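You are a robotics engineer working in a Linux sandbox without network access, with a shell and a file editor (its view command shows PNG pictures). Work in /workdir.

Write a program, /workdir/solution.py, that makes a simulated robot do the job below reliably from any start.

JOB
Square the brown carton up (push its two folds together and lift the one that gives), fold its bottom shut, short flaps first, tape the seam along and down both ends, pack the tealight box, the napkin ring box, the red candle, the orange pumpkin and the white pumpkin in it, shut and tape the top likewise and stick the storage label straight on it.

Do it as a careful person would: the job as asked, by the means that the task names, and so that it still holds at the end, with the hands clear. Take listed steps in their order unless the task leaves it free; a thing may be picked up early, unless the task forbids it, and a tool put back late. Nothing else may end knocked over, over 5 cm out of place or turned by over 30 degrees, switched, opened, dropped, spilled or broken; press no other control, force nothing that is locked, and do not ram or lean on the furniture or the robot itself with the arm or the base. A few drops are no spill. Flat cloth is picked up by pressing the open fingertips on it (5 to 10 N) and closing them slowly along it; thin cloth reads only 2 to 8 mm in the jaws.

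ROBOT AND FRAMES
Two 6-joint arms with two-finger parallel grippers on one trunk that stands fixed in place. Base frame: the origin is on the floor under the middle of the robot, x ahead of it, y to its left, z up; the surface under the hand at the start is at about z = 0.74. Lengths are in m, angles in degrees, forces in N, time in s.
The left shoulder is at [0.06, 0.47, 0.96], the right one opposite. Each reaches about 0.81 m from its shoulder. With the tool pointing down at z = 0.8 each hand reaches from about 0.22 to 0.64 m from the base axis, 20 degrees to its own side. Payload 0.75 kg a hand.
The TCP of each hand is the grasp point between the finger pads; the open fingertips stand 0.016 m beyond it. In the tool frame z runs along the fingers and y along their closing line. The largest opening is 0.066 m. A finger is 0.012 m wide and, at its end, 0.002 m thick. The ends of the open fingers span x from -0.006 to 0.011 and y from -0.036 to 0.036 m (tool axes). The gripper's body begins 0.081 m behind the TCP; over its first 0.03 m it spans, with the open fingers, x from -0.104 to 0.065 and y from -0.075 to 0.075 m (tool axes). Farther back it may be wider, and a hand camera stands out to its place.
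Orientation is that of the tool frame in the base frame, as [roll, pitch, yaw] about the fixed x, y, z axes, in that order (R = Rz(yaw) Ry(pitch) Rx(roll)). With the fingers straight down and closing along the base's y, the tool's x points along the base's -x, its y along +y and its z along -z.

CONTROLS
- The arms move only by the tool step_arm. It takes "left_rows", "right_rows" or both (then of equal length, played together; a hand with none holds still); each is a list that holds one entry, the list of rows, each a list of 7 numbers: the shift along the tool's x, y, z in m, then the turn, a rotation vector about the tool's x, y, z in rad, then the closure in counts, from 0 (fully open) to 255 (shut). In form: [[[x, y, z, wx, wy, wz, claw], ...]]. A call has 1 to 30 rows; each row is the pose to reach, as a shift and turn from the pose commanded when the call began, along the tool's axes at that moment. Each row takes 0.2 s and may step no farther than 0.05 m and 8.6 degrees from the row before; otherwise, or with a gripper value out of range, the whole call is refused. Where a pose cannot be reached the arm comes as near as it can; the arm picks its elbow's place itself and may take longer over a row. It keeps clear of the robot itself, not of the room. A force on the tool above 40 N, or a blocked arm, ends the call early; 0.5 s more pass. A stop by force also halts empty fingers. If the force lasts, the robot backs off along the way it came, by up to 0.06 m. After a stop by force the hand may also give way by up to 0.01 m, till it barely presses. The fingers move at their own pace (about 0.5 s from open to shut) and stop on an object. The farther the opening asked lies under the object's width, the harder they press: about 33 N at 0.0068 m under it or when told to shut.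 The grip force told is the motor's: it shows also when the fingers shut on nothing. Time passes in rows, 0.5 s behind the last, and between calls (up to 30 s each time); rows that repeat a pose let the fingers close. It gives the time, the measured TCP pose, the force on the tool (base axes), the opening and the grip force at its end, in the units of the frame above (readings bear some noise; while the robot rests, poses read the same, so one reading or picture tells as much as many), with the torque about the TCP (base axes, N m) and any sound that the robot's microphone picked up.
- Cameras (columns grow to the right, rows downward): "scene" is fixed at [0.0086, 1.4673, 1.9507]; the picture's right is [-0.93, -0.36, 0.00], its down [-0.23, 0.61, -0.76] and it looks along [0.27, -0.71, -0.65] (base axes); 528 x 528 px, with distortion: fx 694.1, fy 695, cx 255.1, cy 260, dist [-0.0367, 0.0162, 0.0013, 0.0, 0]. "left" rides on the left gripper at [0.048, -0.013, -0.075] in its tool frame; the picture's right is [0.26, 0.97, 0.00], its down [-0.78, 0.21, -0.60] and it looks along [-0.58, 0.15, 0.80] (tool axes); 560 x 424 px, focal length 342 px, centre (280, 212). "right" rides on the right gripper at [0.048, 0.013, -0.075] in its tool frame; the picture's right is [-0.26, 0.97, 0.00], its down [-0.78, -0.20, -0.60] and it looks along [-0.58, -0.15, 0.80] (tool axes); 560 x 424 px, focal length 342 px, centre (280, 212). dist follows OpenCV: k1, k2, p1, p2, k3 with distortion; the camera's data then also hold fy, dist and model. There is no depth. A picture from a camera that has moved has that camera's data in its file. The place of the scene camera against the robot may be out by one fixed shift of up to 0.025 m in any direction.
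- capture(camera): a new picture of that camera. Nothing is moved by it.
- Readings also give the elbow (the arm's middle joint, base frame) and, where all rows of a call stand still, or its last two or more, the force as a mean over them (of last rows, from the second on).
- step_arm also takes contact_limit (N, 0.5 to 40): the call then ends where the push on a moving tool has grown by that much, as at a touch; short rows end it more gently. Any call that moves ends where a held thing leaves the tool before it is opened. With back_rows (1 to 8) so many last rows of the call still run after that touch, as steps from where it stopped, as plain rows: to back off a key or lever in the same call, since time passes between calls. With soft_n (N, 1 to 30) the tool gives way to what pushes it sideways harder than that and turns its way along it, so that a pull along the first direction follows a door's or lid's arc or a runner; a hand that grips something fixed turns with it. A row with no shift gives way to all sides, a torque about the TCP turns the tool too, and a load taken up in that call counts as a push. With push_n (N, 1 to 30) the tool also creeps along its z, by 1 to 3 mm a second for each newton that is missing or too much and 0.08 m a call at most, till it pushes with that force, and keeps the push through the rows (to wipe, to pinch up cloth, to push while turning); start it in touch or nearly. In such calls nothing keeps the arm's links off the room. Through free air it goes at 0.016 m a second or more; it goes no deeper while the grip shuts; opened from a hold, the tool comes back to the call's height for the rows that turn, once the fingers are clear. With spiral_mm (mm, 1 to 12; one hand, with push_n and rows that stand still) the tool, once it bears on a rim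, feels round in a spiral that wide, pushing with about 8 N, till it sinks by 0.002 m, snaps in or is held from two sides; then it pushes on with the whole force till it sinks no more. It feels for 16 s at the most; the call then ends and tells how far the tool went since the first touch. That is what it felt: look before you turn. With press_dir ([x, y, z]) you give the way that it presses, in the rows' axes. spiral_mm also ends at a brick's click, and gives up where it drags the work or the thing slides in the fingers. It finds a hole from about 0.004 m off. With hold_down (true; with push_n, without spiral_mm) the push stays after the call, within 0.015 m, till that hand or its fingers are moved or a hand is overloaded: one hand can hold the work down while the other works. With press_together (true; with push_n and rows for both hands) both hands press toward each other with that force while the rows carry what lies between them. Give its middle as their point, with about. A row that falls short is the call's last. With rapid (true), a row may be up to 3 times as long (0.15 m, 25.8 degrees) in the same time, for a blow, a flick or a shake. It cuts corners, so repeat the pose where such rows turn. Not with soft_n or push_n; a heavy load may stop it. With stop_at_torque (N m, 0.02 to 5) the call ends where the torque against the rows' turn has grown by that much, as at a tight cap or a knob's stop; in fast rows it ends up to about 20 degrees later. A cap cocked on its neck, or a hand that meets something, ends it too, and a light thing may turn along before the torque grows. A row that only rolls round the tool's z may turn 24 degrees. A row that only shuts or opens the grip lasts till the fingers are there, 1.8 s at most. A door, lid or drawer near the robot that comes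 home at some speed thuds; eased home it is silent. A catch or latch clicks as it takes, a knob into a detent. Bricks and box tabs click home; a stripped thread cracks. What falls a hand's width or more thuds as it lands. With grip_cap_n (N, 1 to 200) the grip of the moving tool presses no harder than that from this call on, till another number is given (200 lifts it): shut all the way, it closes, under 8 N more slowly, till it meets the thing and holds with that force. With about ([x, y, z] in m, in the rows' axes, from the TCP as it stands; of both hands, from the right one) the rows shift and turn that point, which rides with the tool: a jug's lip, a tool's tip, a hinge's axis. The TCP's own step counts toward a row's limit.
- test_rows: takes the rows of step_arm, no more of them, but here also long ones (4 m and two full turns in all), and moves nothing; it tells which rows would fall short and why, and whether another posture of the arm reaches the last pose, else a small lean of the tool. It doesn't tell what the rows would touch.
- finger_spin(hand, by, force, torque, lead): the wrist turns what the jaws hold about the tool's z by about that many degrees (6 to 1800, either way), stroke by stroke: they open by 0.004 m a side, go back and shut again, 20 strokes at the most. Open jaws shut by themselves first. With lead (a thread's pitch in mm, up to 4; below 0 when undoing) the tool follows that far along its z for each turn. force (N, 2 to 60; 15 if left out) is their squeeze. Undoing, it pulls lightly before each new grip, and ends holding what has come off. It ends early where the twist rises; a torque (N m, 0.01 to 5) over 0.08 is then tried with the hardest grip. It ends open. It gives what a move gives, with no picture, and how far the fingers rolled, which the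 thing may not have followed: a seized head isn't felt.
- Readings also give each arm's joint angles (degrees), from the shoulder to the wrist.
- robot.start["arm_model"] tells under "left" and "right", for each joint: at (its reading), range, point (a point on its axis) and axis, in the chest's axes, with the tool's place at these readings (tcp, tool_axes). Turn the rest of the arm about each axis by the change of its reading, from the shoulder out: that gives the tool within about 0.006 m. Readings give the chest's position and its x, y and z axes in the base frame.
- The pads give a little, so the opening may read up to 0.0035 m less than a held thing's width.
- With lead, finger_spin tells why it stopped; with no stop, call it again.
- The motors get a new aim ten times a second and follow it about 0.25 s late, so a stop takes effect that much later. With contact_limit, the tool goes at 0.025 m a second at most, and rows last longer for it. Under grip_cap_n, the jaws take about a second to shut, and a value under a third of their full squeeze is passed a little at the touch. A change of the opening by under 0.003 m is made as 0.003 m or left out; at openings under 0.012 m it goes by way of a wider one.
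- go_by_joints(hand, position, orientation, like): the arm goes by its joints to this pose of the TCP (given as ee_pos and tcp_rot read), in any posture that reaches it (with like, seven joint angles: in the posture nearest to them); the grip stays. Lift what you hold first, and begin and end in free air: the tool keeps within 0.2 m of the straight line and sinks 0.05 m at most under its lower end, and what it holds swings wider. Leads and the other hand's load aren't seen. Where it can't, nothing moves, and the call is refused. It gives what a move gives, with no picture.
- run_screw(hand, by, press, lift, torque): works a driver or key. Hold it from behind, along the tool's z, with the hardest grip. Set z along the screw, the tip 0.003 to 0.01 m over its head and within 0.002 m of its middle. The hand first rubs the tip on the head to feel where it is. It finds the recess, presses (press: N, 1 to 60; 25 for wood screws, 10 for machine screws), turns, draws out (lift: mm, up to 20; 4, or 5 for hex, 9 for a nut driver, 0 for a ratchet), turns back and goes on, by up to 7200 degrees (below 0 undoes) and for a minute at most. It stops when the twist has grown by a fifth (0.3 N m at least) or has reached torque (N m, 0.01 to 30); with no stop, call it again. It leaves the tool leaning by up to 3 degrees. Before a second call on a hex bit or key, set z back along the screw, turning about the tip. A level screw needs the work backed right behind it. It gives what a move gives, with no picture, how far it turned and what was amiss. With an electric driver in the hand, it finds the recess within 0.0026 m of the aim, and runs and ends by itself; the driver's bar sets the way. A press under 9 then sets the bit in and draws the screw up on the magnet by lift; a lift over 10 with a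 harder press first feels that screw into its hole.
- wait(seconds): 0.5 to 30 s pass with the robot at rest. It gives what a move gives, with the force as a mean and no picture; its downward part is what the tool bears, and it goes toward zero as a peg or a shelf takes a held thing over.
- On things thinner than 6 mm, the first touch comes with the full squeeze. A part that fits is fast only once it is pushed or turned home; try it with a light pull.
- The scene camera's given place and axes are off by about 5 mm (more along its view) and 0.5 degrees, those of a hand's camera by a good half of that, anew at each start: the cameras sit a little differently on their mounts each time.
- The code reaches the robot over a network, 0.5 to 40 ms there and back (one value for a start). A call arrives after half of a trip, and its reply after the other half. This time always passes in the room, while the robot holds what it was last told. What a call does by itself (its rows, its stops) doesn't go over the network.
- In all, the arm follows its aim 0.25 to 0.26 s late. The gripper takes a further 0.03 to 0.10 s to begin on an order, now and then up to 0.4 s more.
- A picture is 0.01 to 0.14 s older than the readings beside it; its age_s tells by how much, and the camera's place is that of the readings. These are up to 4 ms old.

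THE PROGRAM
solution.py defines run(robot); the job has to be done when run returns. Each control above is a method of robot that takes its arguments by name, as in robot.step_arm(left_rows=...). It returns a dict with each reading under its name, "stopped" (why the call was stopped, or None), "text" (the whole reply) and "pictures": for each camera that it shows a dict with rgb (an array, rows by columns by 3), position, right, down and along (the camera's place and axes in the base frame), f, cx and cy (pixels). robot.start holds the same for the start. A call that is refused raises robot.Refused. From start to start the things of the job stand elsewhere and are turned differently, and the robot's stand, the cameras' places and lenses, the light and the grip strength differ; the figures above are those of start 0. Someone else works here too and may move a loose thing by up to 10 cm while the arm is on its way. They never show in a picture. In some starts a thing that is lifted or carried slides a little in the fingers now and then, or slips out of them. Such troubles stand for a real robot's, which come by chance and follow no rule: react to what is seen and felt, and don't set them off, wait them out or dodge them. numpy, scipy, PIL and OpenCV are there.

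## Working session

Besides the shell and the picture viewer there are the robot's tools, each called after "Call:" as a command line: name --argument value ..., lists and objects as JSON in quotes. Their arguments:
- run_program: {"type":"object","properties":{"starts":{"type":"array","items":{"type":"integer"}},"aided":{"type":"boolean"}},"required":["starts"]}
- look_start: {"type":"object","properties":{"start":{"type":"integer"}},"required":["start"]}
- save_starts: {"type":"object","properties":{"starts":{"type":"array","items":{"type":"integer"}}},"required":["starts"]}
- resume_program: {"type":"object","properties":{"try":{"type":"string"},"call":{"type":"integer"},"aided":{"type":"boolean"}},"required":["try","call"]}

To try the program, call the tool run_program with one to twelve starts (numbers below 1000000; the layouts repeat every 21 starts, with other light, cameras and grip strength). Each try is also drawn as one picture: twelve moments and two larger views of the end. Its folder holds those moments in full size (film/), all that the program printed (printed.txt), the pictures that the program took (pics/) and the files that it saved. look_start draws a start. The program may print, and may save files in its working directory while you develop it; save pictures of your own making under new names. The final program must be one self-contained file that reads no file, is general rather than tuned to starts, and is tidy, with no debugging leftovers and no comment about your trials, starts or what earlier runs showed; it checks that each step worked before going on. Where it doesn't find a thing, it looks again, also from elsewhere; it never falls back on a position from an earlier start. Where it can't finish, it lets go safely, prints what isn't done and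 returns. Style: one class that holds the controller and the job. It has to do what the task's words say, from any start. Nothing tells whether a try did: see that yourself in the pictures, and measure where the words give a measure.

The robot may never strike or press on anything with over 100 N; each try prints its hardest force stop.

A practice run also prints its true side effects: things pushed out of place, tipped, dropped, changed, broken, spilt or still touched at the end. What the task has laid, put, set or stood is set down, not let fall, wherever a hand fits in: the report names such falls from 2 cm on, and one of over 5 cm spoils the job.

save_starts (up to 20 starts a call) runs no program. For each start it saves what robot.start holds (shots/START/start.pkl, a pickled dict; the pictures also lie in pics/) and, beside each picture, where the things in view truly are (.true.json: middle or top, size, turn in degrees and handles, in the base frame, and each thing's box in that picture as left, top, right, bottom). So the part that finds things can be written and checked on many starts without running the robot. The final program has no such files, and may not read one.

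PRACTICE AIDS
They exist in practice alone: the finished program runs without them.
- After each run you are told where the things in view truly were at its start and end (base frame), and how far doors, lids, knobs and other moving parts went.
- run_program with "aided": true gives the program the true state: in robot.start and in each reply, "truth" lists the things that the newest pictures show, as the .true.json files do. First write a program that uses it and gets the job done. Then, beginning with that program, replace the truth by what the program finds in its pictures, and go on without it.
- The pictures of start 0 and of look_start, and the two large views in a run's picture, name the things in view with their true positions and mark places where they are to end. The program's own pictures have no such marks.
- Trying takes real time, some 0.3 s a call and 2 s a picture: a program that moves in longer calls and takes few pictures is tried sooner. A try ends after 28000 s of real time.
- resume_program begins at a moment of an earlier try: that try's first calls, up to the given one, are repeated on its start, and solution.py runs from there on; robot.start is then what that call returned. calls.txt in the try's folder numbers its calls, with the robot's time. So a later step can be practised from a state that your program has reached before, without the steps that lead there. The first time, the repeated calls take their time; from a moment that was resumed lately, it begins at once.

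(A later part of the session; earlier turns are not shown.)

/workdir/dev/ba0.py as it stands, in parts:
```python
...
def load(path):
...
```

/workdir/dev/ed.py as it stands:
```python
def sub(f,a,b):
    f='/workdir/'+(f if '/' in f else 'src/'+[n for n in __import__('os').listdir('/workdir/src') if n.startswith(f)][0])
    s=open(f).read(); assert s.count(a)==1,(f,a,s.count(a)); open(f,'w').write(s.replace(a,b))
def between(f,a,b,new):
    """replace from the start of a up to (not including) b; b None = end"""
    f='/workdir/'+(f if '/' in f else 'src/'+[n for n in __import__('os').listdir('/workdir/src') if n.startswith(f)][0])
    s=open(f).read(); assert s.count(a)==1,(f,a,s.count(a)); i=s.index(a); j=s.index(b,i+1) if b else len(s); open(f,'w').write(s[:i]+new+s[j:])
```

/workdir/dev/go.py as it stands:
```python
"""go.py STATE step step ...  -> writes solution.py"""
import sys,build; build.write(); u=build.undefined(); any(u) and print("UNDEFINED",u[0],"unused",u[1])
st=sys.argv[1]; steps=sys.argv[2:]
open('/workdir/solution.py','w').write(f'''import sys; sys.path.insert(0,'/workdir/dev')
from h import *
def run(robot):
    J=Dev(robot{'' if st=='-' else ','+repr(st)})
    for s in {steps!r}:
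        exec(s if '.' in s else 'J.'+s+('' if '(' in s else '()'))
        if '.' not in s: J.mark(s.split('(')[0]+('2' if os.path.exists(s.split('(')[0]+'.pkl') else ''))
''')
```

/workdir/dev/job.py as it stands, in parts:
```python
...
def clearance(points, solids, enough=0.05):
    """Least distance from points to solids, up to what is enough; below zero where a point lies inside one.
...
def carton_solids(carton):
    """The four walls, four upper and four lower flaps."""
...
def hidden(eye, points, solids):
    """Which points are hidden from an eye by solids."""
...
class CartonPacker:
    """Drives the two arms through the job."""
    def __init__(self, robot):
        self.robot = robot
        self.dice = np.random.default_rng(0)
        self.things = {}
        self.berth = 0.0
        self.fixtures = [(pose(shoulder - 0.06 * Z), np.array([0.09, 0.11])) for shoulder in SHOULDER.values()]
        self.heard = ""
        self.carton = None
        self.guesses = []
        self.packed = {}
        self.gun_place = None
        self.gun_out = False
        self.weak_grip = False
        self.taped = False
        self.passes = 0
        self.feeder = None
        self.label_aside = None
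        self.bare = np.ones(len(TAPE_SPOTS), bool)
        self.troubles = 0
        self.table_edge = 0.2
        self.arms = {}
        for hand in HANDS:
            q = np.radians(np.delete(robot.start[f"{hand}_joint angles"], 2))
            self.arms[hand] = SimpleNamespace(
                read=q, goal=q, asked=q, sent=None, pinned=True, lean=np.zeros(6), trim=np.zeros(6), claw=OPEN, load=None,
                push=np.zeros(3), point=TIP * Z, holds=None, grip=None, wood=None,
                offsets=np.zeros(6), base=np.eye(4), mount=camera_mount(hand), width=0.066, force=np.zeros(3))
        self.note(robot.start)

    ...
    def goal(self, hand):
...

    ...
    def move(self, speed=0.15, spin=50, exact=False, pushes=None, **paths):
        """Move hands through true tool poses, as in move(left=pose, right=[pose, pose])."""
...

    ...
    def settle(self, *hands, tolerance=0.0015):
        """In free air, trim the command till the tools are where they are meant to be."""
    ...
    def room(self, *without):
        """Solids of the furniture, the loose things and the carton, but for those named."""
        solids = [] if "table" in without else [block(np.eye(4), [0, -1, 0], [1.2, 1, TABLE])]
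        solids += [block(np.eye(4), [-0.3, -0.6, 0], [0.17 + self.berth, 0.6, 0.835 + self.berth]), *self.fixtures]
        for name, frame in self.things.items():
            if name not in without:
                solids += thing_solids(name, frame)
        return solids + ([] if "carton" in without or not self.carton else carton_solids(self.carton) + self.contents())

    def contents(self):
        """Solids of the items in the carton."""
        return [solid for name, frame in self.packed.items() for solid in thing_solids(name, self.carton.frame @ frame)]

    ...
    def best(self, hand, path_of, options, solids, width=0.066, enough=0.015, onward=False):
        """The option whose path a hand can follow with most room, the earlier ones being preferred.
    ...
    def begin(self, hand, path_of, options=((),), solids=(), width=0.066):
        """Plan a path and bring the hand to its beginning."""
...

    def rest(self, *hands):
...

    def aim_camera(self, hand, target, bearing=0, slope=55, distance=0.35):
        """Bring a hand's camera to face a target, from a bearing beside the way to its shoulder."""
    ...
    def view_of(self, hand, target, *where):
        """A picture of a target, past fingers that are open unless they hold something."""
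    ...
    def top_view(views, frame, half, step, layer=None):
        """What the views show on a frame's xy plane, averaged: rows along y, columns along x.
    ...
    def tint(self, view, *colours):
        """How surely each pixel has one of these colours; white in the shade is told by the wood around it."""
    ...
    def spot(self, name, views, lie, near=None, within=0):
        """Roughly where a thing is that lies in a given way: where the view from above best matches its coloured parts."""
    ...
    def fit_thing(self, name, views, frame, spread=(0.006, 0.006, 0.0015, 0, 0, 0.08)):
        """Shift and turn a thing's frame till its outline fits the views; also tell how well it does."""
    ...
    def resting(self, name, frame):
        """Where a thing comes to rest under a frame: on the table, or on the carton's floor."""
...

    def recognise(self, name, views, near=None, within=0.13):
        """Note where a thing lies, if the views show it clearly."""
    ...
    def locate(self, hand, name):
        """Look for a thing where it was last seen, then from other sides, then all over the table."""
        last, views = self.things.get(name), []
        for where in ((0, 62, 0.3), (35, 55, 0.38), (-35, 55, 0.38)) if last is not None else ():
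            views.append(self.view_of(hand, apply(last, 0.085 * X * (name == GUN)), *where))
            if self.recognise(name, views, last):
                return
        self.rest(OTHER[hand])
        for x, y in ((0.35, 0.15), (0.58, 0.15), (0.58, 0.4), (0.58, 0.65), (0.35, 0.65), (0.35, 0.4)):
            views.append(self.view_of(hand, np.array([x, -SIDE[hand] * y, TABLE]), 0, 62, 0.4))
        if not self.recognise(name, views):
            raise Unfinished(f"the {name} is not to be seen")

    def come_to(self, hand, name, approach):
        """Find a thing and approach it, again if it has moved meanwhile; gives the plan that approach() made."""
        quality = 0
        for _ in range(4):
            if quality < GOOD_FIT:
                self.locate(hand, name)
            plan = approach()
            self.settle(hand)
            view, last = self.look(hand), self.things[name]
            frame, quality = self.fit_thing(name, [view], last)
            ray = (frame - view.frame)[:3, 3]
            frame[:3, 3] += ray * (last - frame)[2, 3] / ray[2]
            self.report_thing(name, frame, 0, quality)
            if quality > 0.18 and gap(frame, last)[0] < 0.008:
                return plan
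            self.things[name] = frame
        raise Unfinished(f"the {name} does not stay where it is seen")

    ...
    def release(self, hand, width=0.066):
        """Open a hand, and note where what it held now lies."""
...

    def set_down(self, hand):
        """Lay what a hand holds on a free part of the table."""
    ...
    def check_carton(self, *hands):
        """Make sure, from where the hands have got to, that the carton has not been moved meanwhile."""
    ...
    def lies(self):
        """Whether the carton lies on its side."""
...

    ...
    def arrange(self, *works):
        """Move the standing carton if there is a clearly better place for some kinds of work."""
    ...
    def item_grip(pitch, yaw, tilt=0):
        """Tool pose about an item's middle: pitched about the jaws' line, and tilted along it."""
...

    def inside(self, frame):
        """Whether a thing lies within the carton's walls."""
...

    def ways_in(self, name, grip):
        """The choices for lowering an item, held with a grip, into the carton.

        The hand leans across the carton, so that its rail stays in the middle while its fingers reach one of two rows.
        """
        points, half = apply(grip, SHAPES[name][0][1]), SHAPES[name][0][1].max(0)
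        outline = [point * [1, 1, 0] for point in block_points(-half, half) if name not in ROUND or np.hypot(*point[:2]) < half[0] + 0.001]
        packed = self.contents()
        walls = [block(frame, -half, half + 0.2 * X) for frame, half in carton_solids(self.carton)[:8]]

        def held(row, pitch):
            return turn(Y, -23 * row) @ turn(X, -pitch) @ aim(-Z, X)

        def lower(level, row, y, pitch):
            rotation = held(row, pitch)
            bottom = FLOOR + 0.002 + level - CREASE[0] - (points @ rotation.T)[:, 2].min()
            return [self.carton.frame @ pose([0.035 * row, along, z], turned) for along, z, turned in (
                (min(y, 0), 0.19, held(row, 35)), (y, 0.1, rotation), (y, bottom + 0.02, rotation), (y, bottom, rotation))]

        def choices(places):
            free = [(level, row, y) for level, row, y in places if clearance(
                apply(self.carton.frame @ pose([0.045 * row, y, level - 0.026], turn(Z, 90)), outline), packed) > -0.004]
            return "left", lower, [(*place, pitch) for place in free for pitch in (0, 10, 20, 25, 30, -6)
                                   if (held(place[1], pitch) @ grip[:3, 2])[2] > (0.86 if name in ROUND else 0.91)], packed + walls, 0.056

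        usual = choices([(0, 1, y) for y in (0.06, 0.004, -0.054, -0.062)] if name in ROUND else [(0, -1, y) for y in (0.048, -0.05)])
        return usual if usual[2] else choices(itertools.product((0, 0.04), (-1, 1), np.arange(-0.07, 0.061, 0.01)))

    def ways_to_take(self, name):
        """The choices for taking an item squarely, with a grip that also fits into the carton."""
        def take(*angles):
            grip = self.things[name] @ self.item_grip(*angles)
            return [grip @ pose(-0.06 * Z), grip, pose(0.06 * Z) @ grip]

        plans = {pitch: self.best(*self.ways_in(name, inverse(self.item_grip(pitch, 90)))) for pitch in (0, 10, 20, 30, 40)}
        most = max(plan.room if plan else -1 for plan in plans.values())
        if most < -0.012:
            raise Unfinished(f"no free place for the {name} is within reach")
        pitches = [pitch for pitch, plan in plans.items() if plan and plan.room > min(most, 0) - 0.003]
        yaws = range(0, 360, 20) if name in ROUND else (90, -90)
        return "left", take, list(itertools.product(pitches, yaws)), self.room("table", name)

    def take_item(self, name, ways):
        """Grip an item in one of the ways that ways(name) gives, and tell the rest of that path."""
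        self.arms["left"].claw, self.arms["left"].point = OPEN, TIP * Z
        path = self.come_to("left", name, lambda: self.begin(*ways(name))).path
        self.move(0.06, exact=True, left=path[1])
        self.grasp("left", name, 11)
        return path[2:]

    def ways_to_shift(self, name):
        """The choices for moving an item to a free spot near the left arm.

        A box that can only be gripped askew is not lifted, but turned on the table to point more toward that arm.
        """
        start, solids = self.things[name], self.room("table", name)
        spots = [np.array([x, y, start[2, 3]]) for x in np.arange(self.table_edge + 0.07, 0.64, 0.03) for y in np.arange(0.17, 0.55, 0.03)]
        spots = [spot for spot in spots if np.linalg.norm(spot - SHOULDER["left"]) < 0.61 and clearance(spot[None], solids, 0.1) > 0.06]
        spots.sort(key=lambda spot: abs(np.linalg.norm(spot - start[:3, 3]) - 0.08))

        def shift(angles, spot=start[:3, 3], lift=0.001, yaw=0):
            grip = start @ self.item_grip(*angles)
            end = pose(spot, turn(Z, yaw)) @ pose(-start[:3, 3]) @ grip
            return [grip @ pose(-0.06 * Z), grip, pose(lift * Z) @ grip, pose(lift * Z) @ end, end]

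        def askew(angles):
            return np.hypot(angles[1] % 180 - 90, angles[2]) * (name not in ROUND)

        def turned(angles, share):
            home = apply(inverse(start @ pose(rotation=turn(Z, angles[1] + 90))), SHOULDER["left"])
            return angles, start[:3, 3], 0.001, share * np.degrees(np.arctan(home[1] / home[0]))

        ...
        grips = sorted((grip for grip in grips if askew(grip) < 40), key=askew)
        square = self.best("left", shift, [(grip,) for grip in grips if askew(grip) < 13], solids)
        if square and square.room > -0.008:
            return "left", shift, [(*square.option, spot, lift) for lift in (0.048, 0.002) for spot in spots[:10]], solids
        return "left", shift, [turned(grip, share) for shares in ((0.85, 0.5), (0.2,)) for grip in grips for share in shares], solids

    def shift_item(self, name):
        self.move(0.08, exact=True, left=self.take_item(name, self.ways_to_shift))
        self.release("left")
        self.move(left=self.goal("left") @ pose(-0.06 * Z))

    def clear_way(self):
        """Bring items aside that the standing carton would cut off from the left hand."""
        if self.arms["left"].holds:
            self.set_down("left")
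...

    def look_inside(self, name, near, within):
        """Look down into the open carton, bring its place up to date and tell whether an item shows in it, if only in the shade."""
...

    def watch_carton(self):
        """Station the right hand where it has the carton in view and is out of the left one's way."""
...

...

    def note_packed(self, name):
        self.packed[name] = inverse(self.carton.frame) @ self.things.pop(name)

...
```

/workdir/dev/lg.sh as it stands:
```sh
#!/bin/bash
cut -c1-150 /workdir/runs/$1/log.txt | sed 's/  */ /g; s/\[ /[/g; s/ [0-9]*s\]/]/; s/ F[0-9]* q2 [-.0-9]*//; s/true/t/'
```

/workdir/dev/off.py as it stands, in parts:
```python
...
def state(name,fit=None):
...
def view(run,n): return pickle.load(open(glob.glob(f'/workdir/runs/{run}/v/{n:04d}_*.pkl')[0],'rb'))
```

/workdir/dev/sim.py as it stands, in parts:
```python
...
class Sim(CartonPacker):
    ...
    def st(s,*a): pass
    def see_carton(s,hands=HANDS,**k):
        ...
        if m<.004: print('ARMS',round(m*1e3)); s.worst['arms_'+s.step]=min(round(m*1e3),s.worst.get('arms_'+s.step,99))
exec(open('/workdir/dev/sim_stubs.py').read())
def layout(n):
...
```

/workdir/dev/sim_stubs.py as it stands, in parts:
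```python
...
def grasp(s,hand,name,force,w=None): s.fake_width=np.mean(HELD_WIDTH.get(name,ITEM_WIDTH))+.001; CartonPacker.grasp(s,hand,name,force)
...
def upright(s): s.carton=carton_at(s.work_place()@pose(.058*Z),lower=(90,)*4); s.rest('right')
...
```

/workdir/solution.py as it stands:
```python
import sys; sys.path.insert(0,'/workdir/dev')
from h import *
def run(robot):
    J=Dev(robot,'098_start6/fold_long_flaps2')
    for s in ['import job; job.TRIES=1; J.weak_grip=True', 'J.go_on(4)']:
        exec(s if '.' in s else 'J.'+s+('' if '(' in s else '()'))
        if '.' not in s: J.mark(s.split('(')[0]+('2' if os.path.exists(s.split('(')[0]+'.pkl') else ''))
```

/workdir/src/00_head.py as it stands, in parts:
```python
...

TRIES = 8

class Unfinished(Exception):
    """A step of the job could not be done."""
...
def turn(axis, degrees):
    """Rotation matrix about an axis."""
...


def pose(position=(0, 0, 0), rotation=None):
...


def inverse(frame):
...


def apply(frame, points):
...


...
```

View /tmp/a.png

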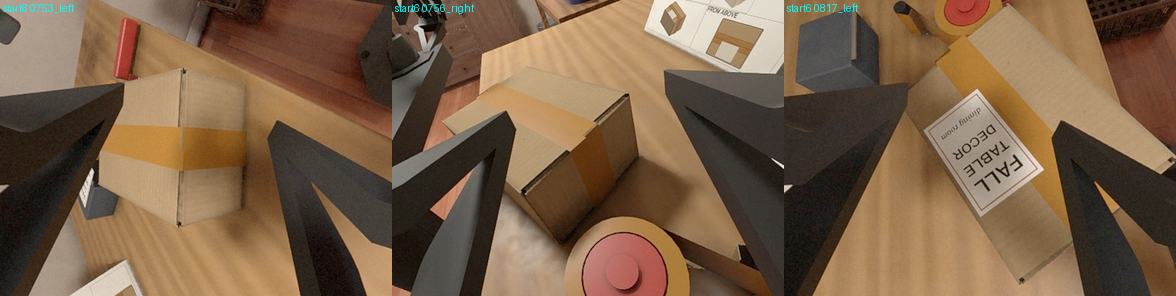

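```bash
cd /workdir/dev; cat ../src/30_see.py; sh lg.sh 098_start5 | sed -n '/STEP pack_orange/,$p' | grep -v "^\[[0-9]*\] *[a-z]*=\|plan\|work place\|gain" | cut -c1-130 | head -40
```

```text
    # ---------------------------------------------------------------- finding things

    @staticmethod
    def top_view(views, frame, half, step, layer=None):
        """What the views show on a frame's xy plane, averaged: rows along y, columns along x.

        It is their log colour, or else a layer, such as how much each pixel is of a kind of colour.
        """
        xs, ys = np.meshgrid(np.arange(-half[0], half[0] + step / 2, step), np.arange(-half[1], half[1] + step / 2, step))
        points = apply(frame, np.stack([xs, ys, np.zeros_like(xs)], -1))
        total, weights = 0, 1e-9
        for view in views:
            pixels, depth = project(view, points)
            pixels = np.clip(pixels, -9, 2000).astype(np.float32)
            inside = np.minimum(cv2.distanceTransform(np.pad(view.clear, 1).astype(np.uint8), cv2.DIST_L2, 3), 30)
            rays = points - view.frame[:3, 3]
            sharpness = np.abs(rays @ frame[:3, 2]) / np.linalg.norm(rays, axis=-1) ** 2
            weight = (cv2.remap(inside[1:-1, 1:-1], pixels, None, cv2.INTER_LINEAR) * (depth > 0) * sharpness ** 4)[..., None]
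            values = (layer(view) if layer else np.log(view.rgb + 6.0)).astype(np.float32)
            total = total + weight * np.atleast_3d(cv2.remap(values, pixels, None, cv2.INTER_LINEAR, borderMode=cv2.BORDER_REPLICATE))
            weights = weights + weight
        return (total / weights).astype(np.float32), points

    def balance_colours(self, views):
        """Note how each camera renders the table, against which all colours are judged."""
        for hand, arm in self.arms.items():
            above = self.top_view([view for view in views if view.hand == hand], pose([0.5, 0, TABLE]), (0.2, 0.5), 0.004)[0]
            arm.wood = np.median(above[above[..., 0] > 1], axis=0)

    def tint(self, view, *colours):
        """How surely each pixel has one of these colours; white in the shade is told by the wood around it."""
        if view.tints is None:
            wood = self.arms[view.hand].wood
            picture, around = np.log(cv2.GaussianBlur(view.rgb + 6.0, (0, 0), 0.7)), np.log(cv2.medianBlur(view.rgb, 255) + 6.0)
            view.tints = colour_kinds(picture - wood)
            shaded = colour_kinds(picture - around)["white"] * colour_kinds(picture - wood + 1)["white"]
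            view.tints["white"] = np.maximum(view.tints["white"], shaded)
        return sum(view.tints[colour] for colour in colours)

    def spot(self, name, views, lie, near=None, within=0):
        """Roughly where a thing is that lies in a given way: where the view from above best matches its coloured parts."""
        parts = [(colours, points @ lie[:3, :3].T) for colours, points in shown_parts(name, lie) if colours]
        level = TABLE + lie[2, 3] + parts[-1][1][:, 2].mean()
        frame, half = (pose([0.52, 0, level]), (0.4, 0.85)) if near is None else (pose([*near[:2, 3], level]), (within + 0.2,) * 2)
        step, size = 0.003, int(max(np.abs(points).max() for _, points in parts) / 0.003) + 16
        layers = {}
        for colours in {colours for colours, _ in parts}:
            layers[colours], places = self.top_view(views, frame, half, step, lambda view: self.tint(view, *colours))
        allowed = places[..., 0] > self.table_edge - 0.03
        for other, place in self.things.items():
            if other != name:
                middle = apply(place, SHAPES[other][-1][1].mean(0))
                allowed &= np.linalg.norm((places - middle)[..., :2], axis=-1) > (0.03 if other in ITEMS else 0.08)
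        if name in ITEMS:
            allowed &= np.linalg.norm(places - SHOULDER["left"], axis=-1) < 0.86
        if near is not None:
            allowed &= np.linalg.norm(places - frame[:3, 3], axis=-1) < within
        best = (-np.inf, None)
        for yaw in [0] if name in ROUND else range(-90, 270 if name == GUN else 90, 5):
            score = 0
            for colours, layer in layers.items():
                shape = np.zeros((2 * size + 1,) * 2, np.float32)
                for points in [points for wanted, points in parts if wanted == colours]:
                    outline = (points @ turn(Z, -yaw))[:, :2] / step + size
                    cv2.fillConvexPoly(shape, cv2.convexHull(np.round(outline).astype(np.int32)), 1)
                rim = cv2.dilate(shape, np.ones((17, 17))) - cv2.dilate(shape, np.ones((3, 3)))
                score = score + cv2.filter2D(layer, -1, shape / shape.sum() - (1 + (colours == ("white",))) * rim / rim.sum())
            score = np.where(allowed, score, -1)
            if score.max() > best[0]:
                best = (score.max(), pose([*places.reshape(-1, 3)[score.argmax(), :2], TABLE], turn(Z, yaw)) @ lie)
        return best[1], best[0]

    def edge_profiles(self, view, pixels, normals, colours):
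        """How clearly an edge crosses each of the short lines that run through pixels along their normals."""
        lines = (pixels[:, None] + np.arange(-SEARCH, SEARCH + 1)[:, None] * normals[:, None]).astype(np.float32)

        def read(layer, aside=0):
            shift = (aside * normals[:, None, ::-1] * [1, -1]).astype(np.float32)
            return cv2.remap(layer.astype(np.float32), lines + shift, None, cv2.INTER_LINEAR)

        picture = np.log(cv2.GaussianBlur(view.rgb + 15.0, (0, 0), 0.8))
        slopes = np.array([np.gradient(read(picture, aside), axis=1) for aside in (-4, -2, 0, 2, 4)])
        slope = np.linalg.norm(slopes.mean(0), axis=-1)
        strength = np.tanh(np.maximum(slope - np.linalg.norm(slopes.std(0), axis=-1) - 0.006, 0) / 0.04)
        strength *= slope >= ndimage.maximum_filter1d(slope, 3)
        if colours:
            tint = read(self.tint(view, *colours))
            strength *= 0.3 + 0.7 * np.clip(np.roll(tint, 3, axis=1) - np.roll(tint, -3, axis=1), 0, 1)
        return strength, read(cv2.erode(np.pad(view.clear[1:-1, 1:-1], 1).astype(np.uint8), np.ones((9, 9)))) > 0.99

    def fit_edges(self, views, vertices, outlines, spread):
        """Values, expected within their spread of zero, that lay a model's edges on the edges in the views.

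        vertices(values) gives the model's points, outlines(view, values) its edges in a view.
        Also tells what share of the edges was found.
        """
        free = np.diag(spread)[np.array(spread) > 0]
        x = np.zeros(len(free))
        for scale in (1.0, 0.5, 0.2):
            moved = np.array([vertices((x + step) @ free) for step in np.vstack([0 * x, 0.01 * np.eye(len(x))])])
            found = []
            for view in views:
                for lines, shares, colours in outlines(view, x @ free):
                    start, way = moved[:, lines[:, 0]], moved[:, lines[:, 1]] - moved[:, lines[:, 0]]
                    pixels, depth = project(view, start + shares * way)
                    ahead = project(view, start[0] + (shares + 0.01) * way[0])[0]
                    normals = unit((ahead - pixels[0])[:, ::-1] * [1, -1] + 1e-9)
                    inside = (depth[0] > 0.05) & (np.abs(pixels[0] - view.centre) < view.centre).all(1)
                    if inside.any():
                        found.append((((pixels[1:] - pixels[0]) * normals).sum(-1).T[inside] / 0.01,
                                      *self.edge_profiles(view, pixels[0, inside], normals[inside], colours)))
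            if not found:
                return x @ free, 0.0
            slopes, strength, clear = map(np.vstack, zip(*found))
            rows, mean, scatter = np.arange(len(slopes)), 0 * x, np.eye(len(x)) * scale ** 2
            for blur in np.geomspace(1 + 5 * scale, 1.2, 9):
                reach = np.arange(-int(2.5 * blur), int(2.5 * blur) + 1)
                nearby = np.max([np.roll(strength, k, axis=1) * np.exp(-0.5 * (k / blur) ** 2) for k in reach], axis=0)
                nearby = np.where(clear, nearby, 0.3)
                nearby[:, [0, -1]] = 0
                trials = self.dice.multivariate_normal(mean, scatter, 700)
                at = np.clip(np.round(trials @ slopes.T).astype(int) + SEARCH, 0, 2 * SEARCH)
                best = np.argsort(((x + trials) ** 2).sum(1) * 0.002 - nearby[rows, at].mean(1))[:30]
                mean, scatter = trials[best].mean(0), 1.3 * np.cov(trials[best].T) + 0.05 * scatter
            x = x + mean
        seen = clear[rows, at[best[0]]]
        return x @ free, nearby[rows, at[best[0]]][seen].sum() / (seen.sum() + 5)

    def fit_thing(self, name, views, frame, spread=(0.006, 0.006, 0.0015, 0, 0, 0.08)):
        """Shift and turn a thing's frame till its outline fits the views; also tell how well it does."""
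        parts = shown_parts(name, frame)

        def placed(values):
            return frame @ small_motion(values[:3], values[3:] * (name not in ROUND))

        def vertices(values):
            return apply(placed(values), np.vstack([points for _, points in parts]))

        def outlines(view, values):
            first, points = 0, vertices(values)
            for colours, part in parts:
                pixels = project(view, points[first:first + len(part)])[0].astype(np.float32)
                ring = first + cv2.convexHull(pixels, returnPoints=False)[:, 0]
                first += len(part)
                yield *along_lines(points, np.column_stack([ring, np.roll(ring, -1)]), 0.004), colours

        values, quality = self.fit_edges(views, vertices, outlines, spread)
        return placed(values), quality

    def fit_carton(self, views, carton, shift=0.012, yaw=4, skew=3, flaps=5):
        """Adjust a state of the carton to the views, by about these amounts; also tell how well it fits."""
        def changed(values):
            skew, height = carton.skew + values[4], TOP if carton.lower.any() else CREASE[0] + FLAP
            if carton.frame[2, 2] < 0.5:
                height = lying_carton(np.eye(4), skew + 90).frame[2, 3]
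            frame = pose([*carton.frame[:2, 3], TABLE + height] + values[:3], turn(Z, values[3]) @ carton.frame[:3, :3])
            return carton_at(frame, skew, carton.upper + values[5:], carton.lower)

        def vertices(values):
            return np.vstack([apply(frame, corners(-half, half)) for frame, half in carton_solids(changed(values))])

        def outlines(view, values):
            points = vertices(values)
            lines, shares = along_lines(points, np.vstack([BLOCK_EDGES + k for k in range(0, len(points), 8)]), 0.012)
            spots = points[lines[:, 0]] * (1 - shares) + points[lines[:, 1]] * shares
            shown = ~hidden(view.frame[:3, 3], spots, carton_solids(changed(values)))
            yield lines[shown], shares[shown], None

        values, quality = self.fit_edges(views, vertices, outlines, [shift, shift, 0.003, yaw, skew, *np.ones(4) * flaps])
        return changed(values), quality

    def find_table_edge(self, views):
        """The x at which the table begins."""
        wood, places = self.top_view(views, pose([0.28, 0, TABLE]), (0.14, 0.55), 0.003, lambda view: self.tint(view, "wood"))
        share = wood[..., 0].mean(0)
        return places[0, np.cumsum(share - 0.55).argmin(), 0]

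    def spot_flat_carton(self, views):
        """Roughly the frame of the flat carton's lower long wall, by its outline and the slots between its flaps."""
        picture, places = self.top_view(views, pose([0.45, 0.0, TABLE + 0.012]), (0.38, 0.56), 0.002)
        picture = cv2.GaussianBlur(picture, (0, 0), 0.8)
        slopes = np.stack([cv2.Sobel(picture, -1, 1, 0), cv2.Sobel(picture, -1, 0, 1)], -1)
        xs, ys = np.meshgrid(*[np.arange(-0.29, 0.291, 0.002)] * 2)
        best = (-np.inf, None)
        for yaw in range(-40, 41):
            axes = turn(Z, yaw)[:2, :2]
            x, y = np.moveaxis(np.stack([xs, ys], -1) @ axes, -1, 0)
            x, y = np.abs(x), y - 0.085
            ends = (np.abs(x - 0.14) < 0.004) & (np.abs(y + 0.085) < 0.205)
            folds = (x < 0.14) & ((np.abs(np.abs(y + 0.085) - 0.205) < 0.004) | (np.abs(y + 0.05) < 0.006) & (x > 0.055))
            score = sum(cv2.filter2D(np.tanh(np.linalg.norm(slopes @ axis, axis=-1) / 0.4), -1, lines.astype(float))
                        for axis, lines in zip(axes.T, (ends, folds)))
            if score.max() > best[0]:
                place = places[np.unravel_index(score.argmax(), score.shape)]
                best = (score.max(), pose([*place[:2], TABLE], turn(Z, yaw)) @ pose([0, 0.085, 0]))
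        return best[1]
[480] STEP pack_orange
[484] see orange pumpkin m0.85 q0.72 [-2. 3. -2.] y-39
[486] see orange pumpkin m0.00 q0.59 [-2. 4. -2.] y-39
[488] grasp orange pumpkin 0.0525 8.8
[490] !! step_arm stopped in row 9 (left hand): the held thing left the tool; the commanded pose is now the measured one ['heard: 
[492] TROUBLE 1 pack_orange a move fell short: stopped in row 9 (left hand): the held thing left the tool; the commanded pose is n
[494] MARK trouble1
[503] carton q0.62 err [-0. 3. 0.] y0.3 skew 1.5 [2. 1. 0. -0.]
[503] see orange pumpkin m0.00 q0.08 [-341. 40. 1.] y1
[503] see orange pumpkin m0.03 q0.12 [-308. 32. 1.] y1
[507] see orange pumpkin m0.06 q0.04 [-347. 254. -6.] y1
[510] see orange pumpkin m0.06 q0.02 [-349. 365. -6.] y1
[513] see orange pumpkin m0.05 q0.03 [-348. 256. -7.] y1
[532] see orange pumpkin m0.53 q0.25 [-447. 166. 3.] y1
[534] !! step_arm stopped in row 1 (left hand): the force on the tool passed its limit at 51 N (the readings are from after the st
[536] TROUBLE 2 pack_orange a move fell short: stopped in row 1 (left hand): the force on the tool passed its limit at 51 N (the r
[538] MARK trouble2
[548] carton q0.17 err [-14. -179. -0.] y-8.3 skew 1.5 [1. 2. 1. -0.]
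[560] carton q0.33 err [-109. -133. -0.] y0.1 skew 1.5 [1. 91. 72. 87.]
[560] TROUBLE 3 pack_orange the carton is not as it should be @ pack:2140 look_inside:2126 see_carton:1302
[562] MARK trouble3
[570] carton q0.14 err [-20. -181. 1.] y-7.6 skew 1.5 [2. 1. 0. -1.]
[582] carton q0.34 err [-109. -132. 0.] y0.2 skew 1.5 [1. 89. 64. 5.]
[582] TROUBLE 4 pack_orange the carton is not as it should be @ pack:2140 look_inside:2126 see_carton:1302
[584] MARK trouble4
[584] STEP let_go
[592] MARK let_go
```

```bash
cd /workdir/runs; grep -H "TROUBLE.*held thing" 08[67]_*/log.txt 09[58]_*/log.txt | awk '{print $1,$5}' | sed 's/\/log.txt:\[/ /' | tr '\n' ';'; echo; for d in 09[58]_start*; do echo -n "$d:$(grep -c 'grasp [tnrow][eaeh][apdi]\|grasp orange' $d/log.txt) "; done; ls ../shots/0/pics; python - <<'E'
import json
d=json.load(open('/workdir/shots/0/pics/'+[f for f in __import__('os').listdir('/workdir/shots/0/pics') if 'scene' in f and 'true' in f][0]))
print([ (t['name']) for t in d['things']], [k for k in d])
E
```

```text
087_start2 306 seal;087_start3 414 pack_tealight;087_start3 437 pack_tealight;087_start3 918 seal2;095_start15 548 pack_red;095_start18 723 seal2;098_start18 362 seal;098_start18 385 seal;098_start18 547 seal;098_start5 492 pack_orange;098_start8 212 seal;
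095_start10:7 095_start11:10 095_start12:7 095_start13:8 095_start15:8 095_start17:8 095_start18:8 095_start19:7 095_start20:7 095_start7:7 095_start9:8 098_start0:8 098_start1:7 098_start16:3 098_start18:5 098_start2:2 098_start3:9 098_start4:9 098_start5:5 098_start6:10 098_start8:1 000_left.json
000_left.png
000_left.true.json
000_right.json
000_right.png
000_right.true.json
000_scene.json
000_scene.png
000_scene.true.json
['brown carton', 'tealight box', 'brown carton inside', 'napkin ring box', 'red candle', 'orange pumpkin', 'white pumpkin', 'storage label', 'brown carton back bottom flap', 'brown carton back wall', 'brown carton front bottom flap', 'brown carton back top flap', 'brown carton left bottom flap', 'brown carton left wall', 'brown carton front top flap', 'brown carton left top flap'] ['time_s', 'things']
```

View /workdir/runs/098_start5/v/0493_scene_trouble.jpg

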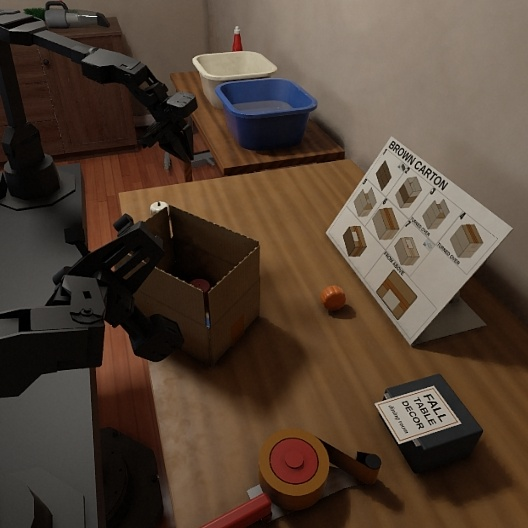

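```bash
cd /workdir/dev; python - <<'E'
from ed import *
sub('30','def top_view(views, frame, half, step, layer=None):','def top_view(views, frame, half, step, layer=None, screens=()):')
sub('30','''        """What the views show on a frame's xy plane, averaged: rows along y, columns along x.
''','''        """What the views show on a frame's xy plane, past any screening solids, averaged: rows along y, columns along x.
''')
sub('30','''            values = (layer(view) if layer''','''            shown = weight[..., 0] > 0
            weight[shown] *= ~hidden(view.frame[:3, 3], points[shown], screens)[:, None]
            values = (layer(view) if layer''')
sub('30','''            layers[colours], places = self.top_view(views, frame, half, step, lambda view: self.tint(view, *colours))
''','''            layers[colours], places = self.top_view(views, frame, half, step, lambda view: self.tint(view, *colours),
                                                    carton_solids(self.carton)[:8 * (name in ITEMS)])
''')
between('15','''        return solids + ([] if "carton" in without''','''    def contents''','''        if "carton" in without or not self.carton:
            return solids
        if not (self.lies() or self.inside(self.goal("left")) or self.inside(self.goal("right"))):
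            solids.append((self.carton.frame, np.array([*HALF, CREASE[1]]) - 0.005))
        return solids + carton_solids(self.carton) + self.contents()

''')
sub('15','''the loose things and the carton, but for those named."""''','''the loose things and the carton, but for those named; it counts as filled unless a hand is in it."""')
E
python go.py - 'J.work()'; cat > x_u.py <<'E'
from off import *
import time
J=state('098_start5/trouble1'); J.spot=lambda *a:CartonPacker.spot(J,*a); J.fit_thing=lambda *a:CartonPacker.fit_thing(J,*a)
J.report_thing=lambda n,f,m,q:print(n,f[:3,3].round(3),'m%.2f q%.2f'%(m,q))
V=[pickle.load(open(f,'rb')) for f in sorted(glob.glob('/workdir/runs/098_start5/v/05[0-3]*_left.pkl')) if 504<int(f.split('/')[-1][:4])<533]
print(len(V)); t=time.time(); print(J.recognise('orange pumpkin',V),time.time()-t)
E
python x_u.py
```

```text
9
orange pumpkin [0.298 0.067 0.768] m0.53 q0.25
True 1.4310543537139893  File "<stdin>", line 20
    sub('15','''the loose things and the carton, but for those named."""''','''the loose things and the carton, but for those named; it counts as filled unless a hand is in it."""')
                                                                            ^
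SyntaxError: unterminated triple-quoted string literal (detected at line 20)
```

```bash
cd /workdir/dev; python - <<'E'
from ed import *
sub('30','def top_view(views, frame, half, step, layer=None):','def top_view(views, frame, half, step, layer=None, screens=()):')
sub('30',"xy plane, averaged: rows","xy plane, past any screening solids, averaged: rows")
sub('30','''            values = (layer(view) if layer''','''            shown = weight[..., 0] > 0
            weight[shown] *= ~hidden(view.frame[:3, 3], points[shown], screens)[:, None]
            values = (layer(view) if layer''')
sub('30','''            layers[colours], places = self.top_view(views, frame, half, step, lambda view: self.tint(view, *colours))
''','''            layers[colours], places = self.top_view(views, frame, half, step, lambda view: self.tint(view, *colours),
                                                    carton_solids(self.carton)[:8] if name in ITEMS else ())
''')
between('15','''        return solids + ([] if "carton" in without''','''    def contents''','''        if "carton" in without or not self.carton:
            return solids
        if not (self.lies() or self.inside(self.goal("left")) or self.inside(self.goal("right"))):
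            solids.append((self.carton.frame, np.array([*HALF, CREASE[1]]) - 0.005))
        return solids + carton_solids(self.carton) + self.contents()

''')
sub('15',"the loose things and the carton, but for those named.","the loose things and the carton (filled, unless a hand is in it), but for those named.")
E
python go.py - 'J.work()'; python x_u.py
```

```text
9
orange pumpkin [0.297 0.057 0.76 ] m0.16 q0.21
False 1.8934099674224854
```

```bash
cd /workdir/dev; python - <<'E'
from ed import *
between('60','''        self.rest(OTHER[hand])
        for x, y in''','''    def come_to''','''        for side in (hand, OTHER[hand]):
            self.rest(OTHER[side])
            views += [self.view_of(side, np.array([x, -SIDE[side] * y, TABLE]), 0, 62, 0.4) for x, y in SEARCH_SPOTS]
            self.rest(side)
            if self.recognise(name, views):
                return
        raise Unfinished(f"the {name} is not to be seen")

''')
sub('00','''TRIES = 8''','''# The spots of its half of the table at which a hand looks for a lost thing.
SEARCH_SPOTS = (0.33, 0.12), (0.6, 0.1), (0.58, 0.4), (0.58, 0.65), (0.35, 0.65), (0.35, 0.4)

TRIES = 8''')
sub('30','''np.linalg.norm(places - SHOULDER["left"], axis=-1) < 0.86''','''np.linalg.norm(np.abs(places) - SHOULDER["left"], axis=-1) < 0.86''')
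sub('60','''            return "left", lower, [(*place, pitch) for place in free for pitch in (0, 10, 20, 25, 30, -6)
                                   if (held''','''            return self.packer, lower, [(*place, pitch) for place in free for pitch in (0, 10, 20, 25, 30, -6)
                                        if (held''')
sub('60','return usual if usual[2] else','return usual if usual[2] and self.packer == "left" else')
sub('60','return "left", take, list','return self.packer, take, list')
between('60','    def take_item','    def ways_to_shift','''    def take_item(self, name, ways):
        """Grip an item in one of the ways that ways(name) gives, and tell the rest of that path."""
        hand = self.packer
        self.arms[hand].claw, self.arms[hand].point = OPEN, TIP * Z
        path = self.come_to(hand, name, lambda: self.begin(*ways(name))).path
        self.move(0.06, exact=True, **{hand: path[1]})
        self.grasp(hand, name, 11)
        return path[2:]

''')
between('60','''        """The choices for moving an item to a free spot near the left arm.''','''        spots.sort(''','''        """The choices for moving an item to a free spot near the packing arm.

        A box that can only be gripped askew is not lifted, but turned on the table to point more toward that arm.
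        """
        hand, start, solids = self.packer, self.things[name], self.room("table", name)
        spots = [np.array([x, -SIDE[hand] * y, start[2, 3]])
                 for x in np.arange(self.table_edge + 0.07, 0.64, 0.03) for y in np.arange(0.17, 0.55, 0.03)]
        spots = [spot for spot in spots if np.linalg.norm(spot - SHOULDER[hand]) < 0.61 and clearance(spot[None], solids, 0.1) > 0.06]
''')
sub('60','''turn(Z, angles[1] + 90))), SHOULDER["left"])''','''turn(Z, angles[1] + 90))), SHOULDER[hand])''')
sub('60','square = self.best("left", shift','square = self.best(hand, shift')
sub('60','return "left", shift, [(*square','return hand, shift, [(*square')
sub('60','return "left", shift, [turned','return hand, shift, [turned')
between('60','    def shift_item','    def clear_way','''    def shift_item(self, name):
        hand = self.packer
        self.move(0.08, exact=True, **{hand: self.take_item(name, self.ways_to_shift)})
        self.release(hand)
        self.move(**{hand: self.goal(hand) @ pose(-0.06 * Z)})

''')
between('60','    def watch_carton','    def note_packed','''    def watch_carton(self, hand):
        """Station a hand where it has the carton in view and is out of the other one's way."""
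        self.aim_camera(hand, self.carton.frame[:3, 3] + 0.06 * Z, 10, 45, 0.46)

    def pack(self, name):
        """Take an item from the table, with the hand on its side, and set it down in a free place in the carton."""
        arm = self.arms[self.packer]
        if arm.holds and (self.troubles > 1 or not self.can(*self.ways_in(name, arm.grip))):
            self.set_down(self.packer)
        if not arm.holds:
            if self.troubles and self.look_inside(name, self.carton.frame, 0.14):
                return self.note_packed(name)
            if self.troubles:
                self.locate(self.packer, name)
                self.rest(self.packer)
            self.packer = "left" if self.things[name][1, 3] > 0.02 else "right"
            self.arrange("packing")
            self.watch_carton(OTHER[self.packer])
            for _ in range(3):
                if self.can(*self.ways_to_take(name)):
                    break
                self.shift_item(name)
            self.move(0.08, **{self.packer: self.take_item(name, self.ways_to_take)})
        else:
            self.see_carton([OTHER[self.packer]] * 2, skew=0)
            self.watch_carton(OTHER[self.packer])
        self.put_in(self.packer, name)

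    def put_in(self, hand, name):
        """Set the item that a hand holds down in the carton."""
        arm = self.arms[hand]
        plan = self.begin(*self.ways_in(name, arm.grip))
        path, row = plan.path, plan.option[1]
        self.check_carton(OTHER[hand])
        for tool in path[1:]:
            self.settle(hand)
            self.move(0.07, 30, **{hand: tool})
            self.st("in", hand[0])
            if self.tool(hand)[2, 3] > tool[2, 3] + 0.012:
                raise Unfinished(f"the {name} does not go down into the carton")
        if arm.width < ITEM_WIDTH[0]:
            raise Unfinished(f"the {name} is no longer in the hand")
        self.release(hand, min(arm.width + 0.013, 0.064))
        self.things[name] = pose(0.008 * row * self.carton.frame[:3, 0]) @ self.things[name]
        self.move(0.08, 30, **{hand: path[-2::-1]})
        if hand == "right":
            self.rest(hand)
        self.look_inside(name, self.things[name], 0.025)
        self.note_packed(name)

''')
sub('10','''        self.packed = {}
''','''        self.packed = {}
        self.packer = "left"
''')
E
python go.py - 'J.work()'; cat >> sim_stubs.py <<'E'
def stray(s,k,x,y):
    s.upright()
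    for n in ITEMS[:k]:
        P=s.plan(*s.ways_in(n,inverse(s.item_grip(20,90)))); s.things[n]=s.resting(n,P.path[-1]@inverse(s.item_grip(20,90))); s.things[n]=pose(0.008*P.option[1]*s.carton.frame[:3,0])@s.things[n]; s.note_packed(n)
    s.things[ITEMS[k]][:2,3]=x,y; s.pack(ITEMS[k])
Sim.stray=stray
E
for a in 2,.6,-.15 3,.3,-.22 4,.62,-.05 0,.6,-.15 1,.3,-.24; do echo $a; STEPS="stray($a)" python sim.py -v 5 | grep -v "plan left lower" | cut -c1-150| tail -4; done
```

```text
2,.6,-.15
## stray(2,.6,-.15)
work place 0.385 -0.04 36.0 0.002 
5 FAIL stray(2,.6,-.15): the left hand has no room for its lower @stray:46 plan:851 t=2 calls=3 cpu=0 {'lower': 1}
3,.3,-.22
## stray(3,.3,-.22)
work place 0.385 -0.04 36.0 0.002 
5 FAIL stray(3,.3,-.22): the left hand has no room for its lower @stray:46 plan:851 t=2 calls=3 cpu=0 {'lower': 1}
4,.62,-.05
## stray(4,.62,-.05)
work place 0.385 -0.04 36.0 0.002 
5 FAIL stray(4,.62,-.05): the left hand has no room for its lower @stray:46 plan:851 t=2 calls=3 cpu=0 {'lower': 1}
0,.6,-.15
work place 0.385 -0.04 36.0 0.002 
work place 0.38 -0.03 40.0 0.005 p
gain packing 0.016
5 FAIL stray(0,.6,-.15): the left hand has no reach for its shift @stray:47 pack:2198 shift_item:2158 t=8 calls=6 cpu=1 {'g': ' p16'}
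1,.3,-.24
work place 0.385 -0.04 36.0 0.002 
work place 0.38 -0.03 40.0 0.005 p
gain packing 0.016
5 FAIL stray(1,.3,-.24): the left hand has no reach for its shift @stray:47 pack:2198 shift_item:2158 t=7 calls=6 cpu=1 {'lower': 1, 'g': ' p16'}Traceback (most recent call last):
  File "<stdin>", line 2, in <module>
  File "/workdir/dev/ed.py", line 7, in between
    s=open(f).read(); assert s.count(a)==1,(f,a,s.count(a)); i=s.index(a); j=s.index(b,i+1) if b else len(s); open(f,'w').write(s[:i]+new+s[j:])
                             ^^^^^^^^^^^^^
AssertionError: ('/workdir/src/60_pack.py', '        self.rest(OTHER[hand])\n        for x, y in', 0)
```

```bash
cd /workdir/dev; python - <<'E'
from ed import *
between('35','''        self.rest(OTHER[hand])
        for x, y in''','''    def come_to''','''        for side in (hand, OTHER[hand]):
            self.rest(OTHER[side])
            views += [self.view_of(side, np.array([x, -SIDE[side] * y, TABLE]), 0, 62, 0.4) for x, y in SEARCH_SPOTS]
            self.rest(side)
            if self.recognise(name, views):
                return
        raise Unfinished(f"the {name} is not to be seen")

''')
sub('00','''TRIES = 8''','''# The spots of its half of the table at which a hand looks for a lost thing.
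SEARCH_SPOTS = (0.33, 0.12), (0.6, 0.1), (0.58, 0.4), (0.58, 0.65), (0.35, 0.65), (0.35, 0.4)

TRIES = 8''')
sub('30','''np.linalg.norm(places - SHOULDER["left"], axis=-1) < 0.86''','''np.linalg.norm(np.abs(places) - SHOULDER["left"], axis=-1) < 0.86''')
sub('60','''            return "left", lower, [(*place, pitch) for place in free for pitch in (0, 10, 20, 25, 30, -6)
                                   if (held''','''            return self.packer, lower, [(*place, pitch) for place in free for pitch in (0, 10, 20, 25, 30, -6)
                                        if (held''')
sub('60','return usual if usual[2] else','return usual if usual[2] and (self.packer == "left" or self.can(*usual)) else')
sub('60','return "left", take, list','return self.packer, take, list')
between('60','    def take_item','    def ways_to_shift','''    def take_item(self, name, ways):
        """Grip an item in one of the ways that ways(name) gives, and tell the rest of that path."""
        hand = self.packer
        self.arms[hand].claw, self.arms[hand].point = OPEN, TIP * Z
        path = self.come_to(hand, name, lambda: self.begin(*ways(name))).path
        self.move(0.06, exact=True, **{hand: path[1]})
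        self.grasp(hand, name, 11)
        return path[2:]

''')
between('60','''        """The choices for moving an item to a free spot near the left arm.''','''        spots.sort(''','''        """The choices for moving an item to a free spot near the packing arm.

        A box that can only be gripped askew is not lifted, but turned on the table to point more toward that arm.
        """
        hand, start, solids = self.packer, self.things[name], self.room("table", name)
        spots = [np.array([x, -SIDE[hand] * y, start[2, 3]])
                 for x in np.arange(self.table_edge + 0.07, 0.64, 0.03) for y in np.arange(0.17, 0.55, 0.03)]
        spots = [spot for spot in spots if np.linalg.norm(spot - SHOULDER[hand]) < 0.61 and clearance(spot[None], solids, 0.1) > 0.06]
''')
sub('60','''turn(Z, angles[1] + 90))), SHOULDER["left"])''','''turn(Z, angles[1] + 90))), SHOULDER[hand])''')
sub('60','square = self.best("left", shift','square = self.best(hand, shift')
sub('60','return "left", shift, [(*square','return hand, shift, [(*square')
sub('60','return "left", shift, [turned','return hand, shift, [turned')
between('60','    def shift_item','    def clear_way','''    def shift_item(self, name):
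        hand = self.packer
        self.move(0.08, exact=True, **{hand: self.take_item(name, self.ways_to_shift)})
        self.release(hand)
        self.move(**{hand: self.goal(hand) @ pose(-0.06 * Z)})

''')
between('60','    def watch_carton','    def note_packed','''    def watch_carton(self, hand):
        """Station a hand where it has the carton in view and is out of the other one's way."""
        self.aim_camera(hand, self.carton.frame[:3, 3] + 0.06 * Z, 10, 45, 0.46)

    def pack(self, name):
        """Take an item from the table, with the hand on its side, and set it down in a free place in the carton."""
        arm = self.arms[self.packer]
        if arm.holds and (self.troubles > 1 or not self.can(*self.ways_in(name, arm.grip))):
            self.set_down(self.packer)
        if not arm.holds:
            if self.troubles:
                if self.look_inside(name, self.carton.frame, 0.14):
                    return self.note_packed(name)
                self.locate(self.packer, name)
                self.rest(*HANDS)
            self.packer = "left" if self.things[name][1, 3] > 0.02 else "right"
            self.arrange("packing")
            self.watch_carton(OTHER[self.packer])
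            for _ in range(3):
                if self.can(*self.ways_to_take(name)):
                    break
                self.shift_item(name)
            self.move(0.08, **{self.packer: self.take_item(name, self.ways_to_take)})
        else:
            self.see_carton([OTHER[self.packer]] * 2, skew=0)
            self.watch_carton(OTHER[self.packer])
        self.put_in(self.packer, name)

    def put_in(self, hand, name):
        """Set the item that a hand holds down in the carton."""
        arm = self.arms[hand]
        plan = self.begin(*self.ways_in(name, arm.grip))
        path, row = plan.path, plan.option[1]
        self.check_carton(OTHER[hand])
        for tool in path[1:]:
            self.settle(hand)
            self.move(0.07, 30, **{hand: tool})
            self.st("in", hand[0])
            if self.tool(hand)[2, 3] > tool[2, 3] + 0.012:
                raise Unfinished(f"the {name} does not go down into the carton")
        if arm.width < ITEM_WIDTH[0]:
            raise Unfinished(f"the {name} is no longer in the hand")
        self.release(hand, min(arm.width + 0.013, 0.064))
        self.things[name] = pose(0.008 * row * self.carton.frame[:3, 0]) @ self.things[name]
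        self.move(0.08, 30, **{hand: path[-2::-1]})
        if hand == "right":
            self.rest(hand)
        self.look_inside(name, self.things[name], 0.025)
        self.note_packed(name)

''')
sub('10','''        self.packed = {}
''','''        self.packed = {}
        self.packer = "left"
''')
sub('dev/sim_stubs.py',"P=s.plan(*s.ways_in(n,inverse(s.item_grip(20,90)))); s.things[n]=s.resting(n,P.path[-1]@inverse(s.item_grip(20,90)));","P=max(filter(None,[s.best(*s.ways_in(n,inverse(s.item_grip(p,90)))) for p in (0,10,20,30)]),key=lambda p:p.room); s.things[n]=s.resting(n,P.path[-1]@inverse(s.item_grip(P.option[-1],90)));")
E
python go.py - 'J.work()'; 
for a in 2,.6,-.15 3,.3,-.22 4,.62,-.05 0,.6,-.15 1,.3,-.24; do echo $a; STEPS="stray($a)" python sim.py -v 5 | grep -v "plan left lower\|work pl\|gain" | cut -c1-150| tail -4; done
```

```text
2,.6,-.15
plan right take [10, 340] 16
grasp red candle 0.048 33.0
plan right lower [0, 1, 0.004, 0] 5
5 ok t=36 calls=18 cpu=10 {'g': ' p16'}
3,.3,-.22
plan right take [0, 0] 19
grasp orange pumpkin 0.048 33.0
plan right lower [0, 1, 0.06, -6] 2
5 ok t=42 calls=18 cpu=17 {'g': ' p18', 'lower': 2}
4,.62,-.05
plan right take [30, 20] 15
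grasp white pumpkin 0.048 33.0
plan right lower [0.04, 1, np.float64(-0.009999999999999995), 10] 5
5 ok t=55 calls=27 cpu=28 {'g': ' p18', 'shift': -2}
0,.6,-.15
plan right take [20, 90] 46
grasp tealight box 0.048 33.0
plan right lower [0.04, 1, np.float64(-0.03), 20] 2
5 ok t=36 calls=18 cpu=10 {'g': ' p16', 'lower': 2}
1,.3,-.24
plan right take [20, -90] 18
grasp napkin ring box 0.048 33.0
plan right lower [0, 1, np.float64(-0.009999999999999995), 10] 5
5 ok t=38 calls=18 cpu=13 {'g': ' p16'}
```

```bash
cd /workdir/dev; python - <<'E'
from ed import *
between('60','        return usual if usual[2]','''
    def ways_to_take''','''        if usual[2] and (self.packer == "left" or self.can(*usual)):
            return usual
        beside, on_top = (choices(itertools.product([level], (-1, 1), np.arange(-0.07, 0.061, 0.01))) for level in (0, 0.04))
        return beside if not packed or self.can(*beside) else on_top
''')
sub('60','''            free = [(level, row, y) for level, row, y in places if clearance(
                apply(self.carton.frame @ pose([0.045 * row, y, level - 0.026], turn(Z, 90)), outline), packed) > -0.004]
''','''            free = [(level, row, y) for level, row, y in places if is_free(level, row, y) and not (level and is_free(0, row, y))]
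''')
sub('60','''        def choices(places):
''','''        def is_free(level, row, y):
            return clearance(apply(self.carton.frame @ pose([0.045 * row, y, level - 0.026], turn(Z, 90)), outline), packed) > -0.004

        def choices(places):
''')
E
python go.py - 'J.LETGO=1' 'J.work()'; time STEPS=work python sim.py 2 4 5 8 16 18 10 12 | cut -c1-420
```

```text
2 ok t=991 calls=515 cpu=79 {'ft': '43,-8,32', 'arms_work': 3, 'twist': 0.43, 'up': ' 76:50 76:46', 'roll': ' 80,0,0:50 70,0,15:27', 'tuck': ' 53 54', 'pft': '40,-2,37', 'lower': -1, 'g': ' p24 p24 f31', 'clamp': -3}
4 ok t=898 calls=462 cpu=56 {'ft': '36,-6,35', 'arms_work': 1, 'up': ' 76:50 76:37', 'roll': ' 80,0,0:48 65,15,15:19', 'tuck': ' 56 59', 'twist': 0.42, 'pft': '36,-4,38', 'lower': -8}
5 ok t=933 calls=478 cpu=72 {'ft': '38,-6,35', 'arms_work': 1, 'twist': 0.43, 'up': ' 76:50 76:50', 'roll': ' 80,0,0:48 65,15,15:19', 'tuck': ' 56 60', 'pft': '38,-3,38', 'lower': -1}
8 ok t=935 calls=478 cpu=80 {'ft': '36,-6,35', 'arms_work': 1, 'twist': 0.43, 'up': ' 76:50 76:50', 'roll': ' 80,0,0:48 65,15,15:18', 'tuck': ' 55 59', 'pft': '36,-5,36', 'lower': -1}
16 ok t=1115 calls=583 cpu=172 {'ft': '34,1,43', 'arms_work': 3, 'g': ' t25 f17 p22 p22 p22 p32 p32 p32 p32 f32', 'take': -2, 'twist': 0.41, 'up': ' 76:50 76:24', 'roll': ' 75,0,0:42 65,15,15:19', 'tuck': ' 68 67', 'lay': -1, 'pft': '34,1,43', 'shift': -2, 'T': '|right hand has no reach for its take|right hand has no reach for its take', 'lower': -1}
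18 ok t=917 calls=466 cpu=64 {'ft': '36,-6,35', 'arms_work': 1, 'up': ' 76:50 76:35', 'roll': ' 80,0,0:48 65,15,15:18', 'tuck': ' 56 61', 'pft': '36,-5,36', 'lower': -1, 'take': 2, 'twist': 0.43}
10 ok t=904 calls=462 cpu=66 {'ft': '36,-6,35', 'arms_work': 1, 'up': ' 76:50 76:49', 'roll': ' 80,0,0:48 65,15,15:19', 'tuck': ' 56 59', 'twist': 0.42, 'pft': '36,-4,38', 'lower': -1}
12 ok t=936 calls=478 cpu=68 {'ft': '38,-6,35', 'arms_work': 1, 'twist': 0.43, 'up': ' 76:50 76:50', 'roll': ' 80,0,0:48 65,15,15:19', 'tuck': ' 56 60', 'pft': '38,-3,38', 'lower': -1}
real	5m56.612s
user	10m50.559s
sys	0m0.119s
```

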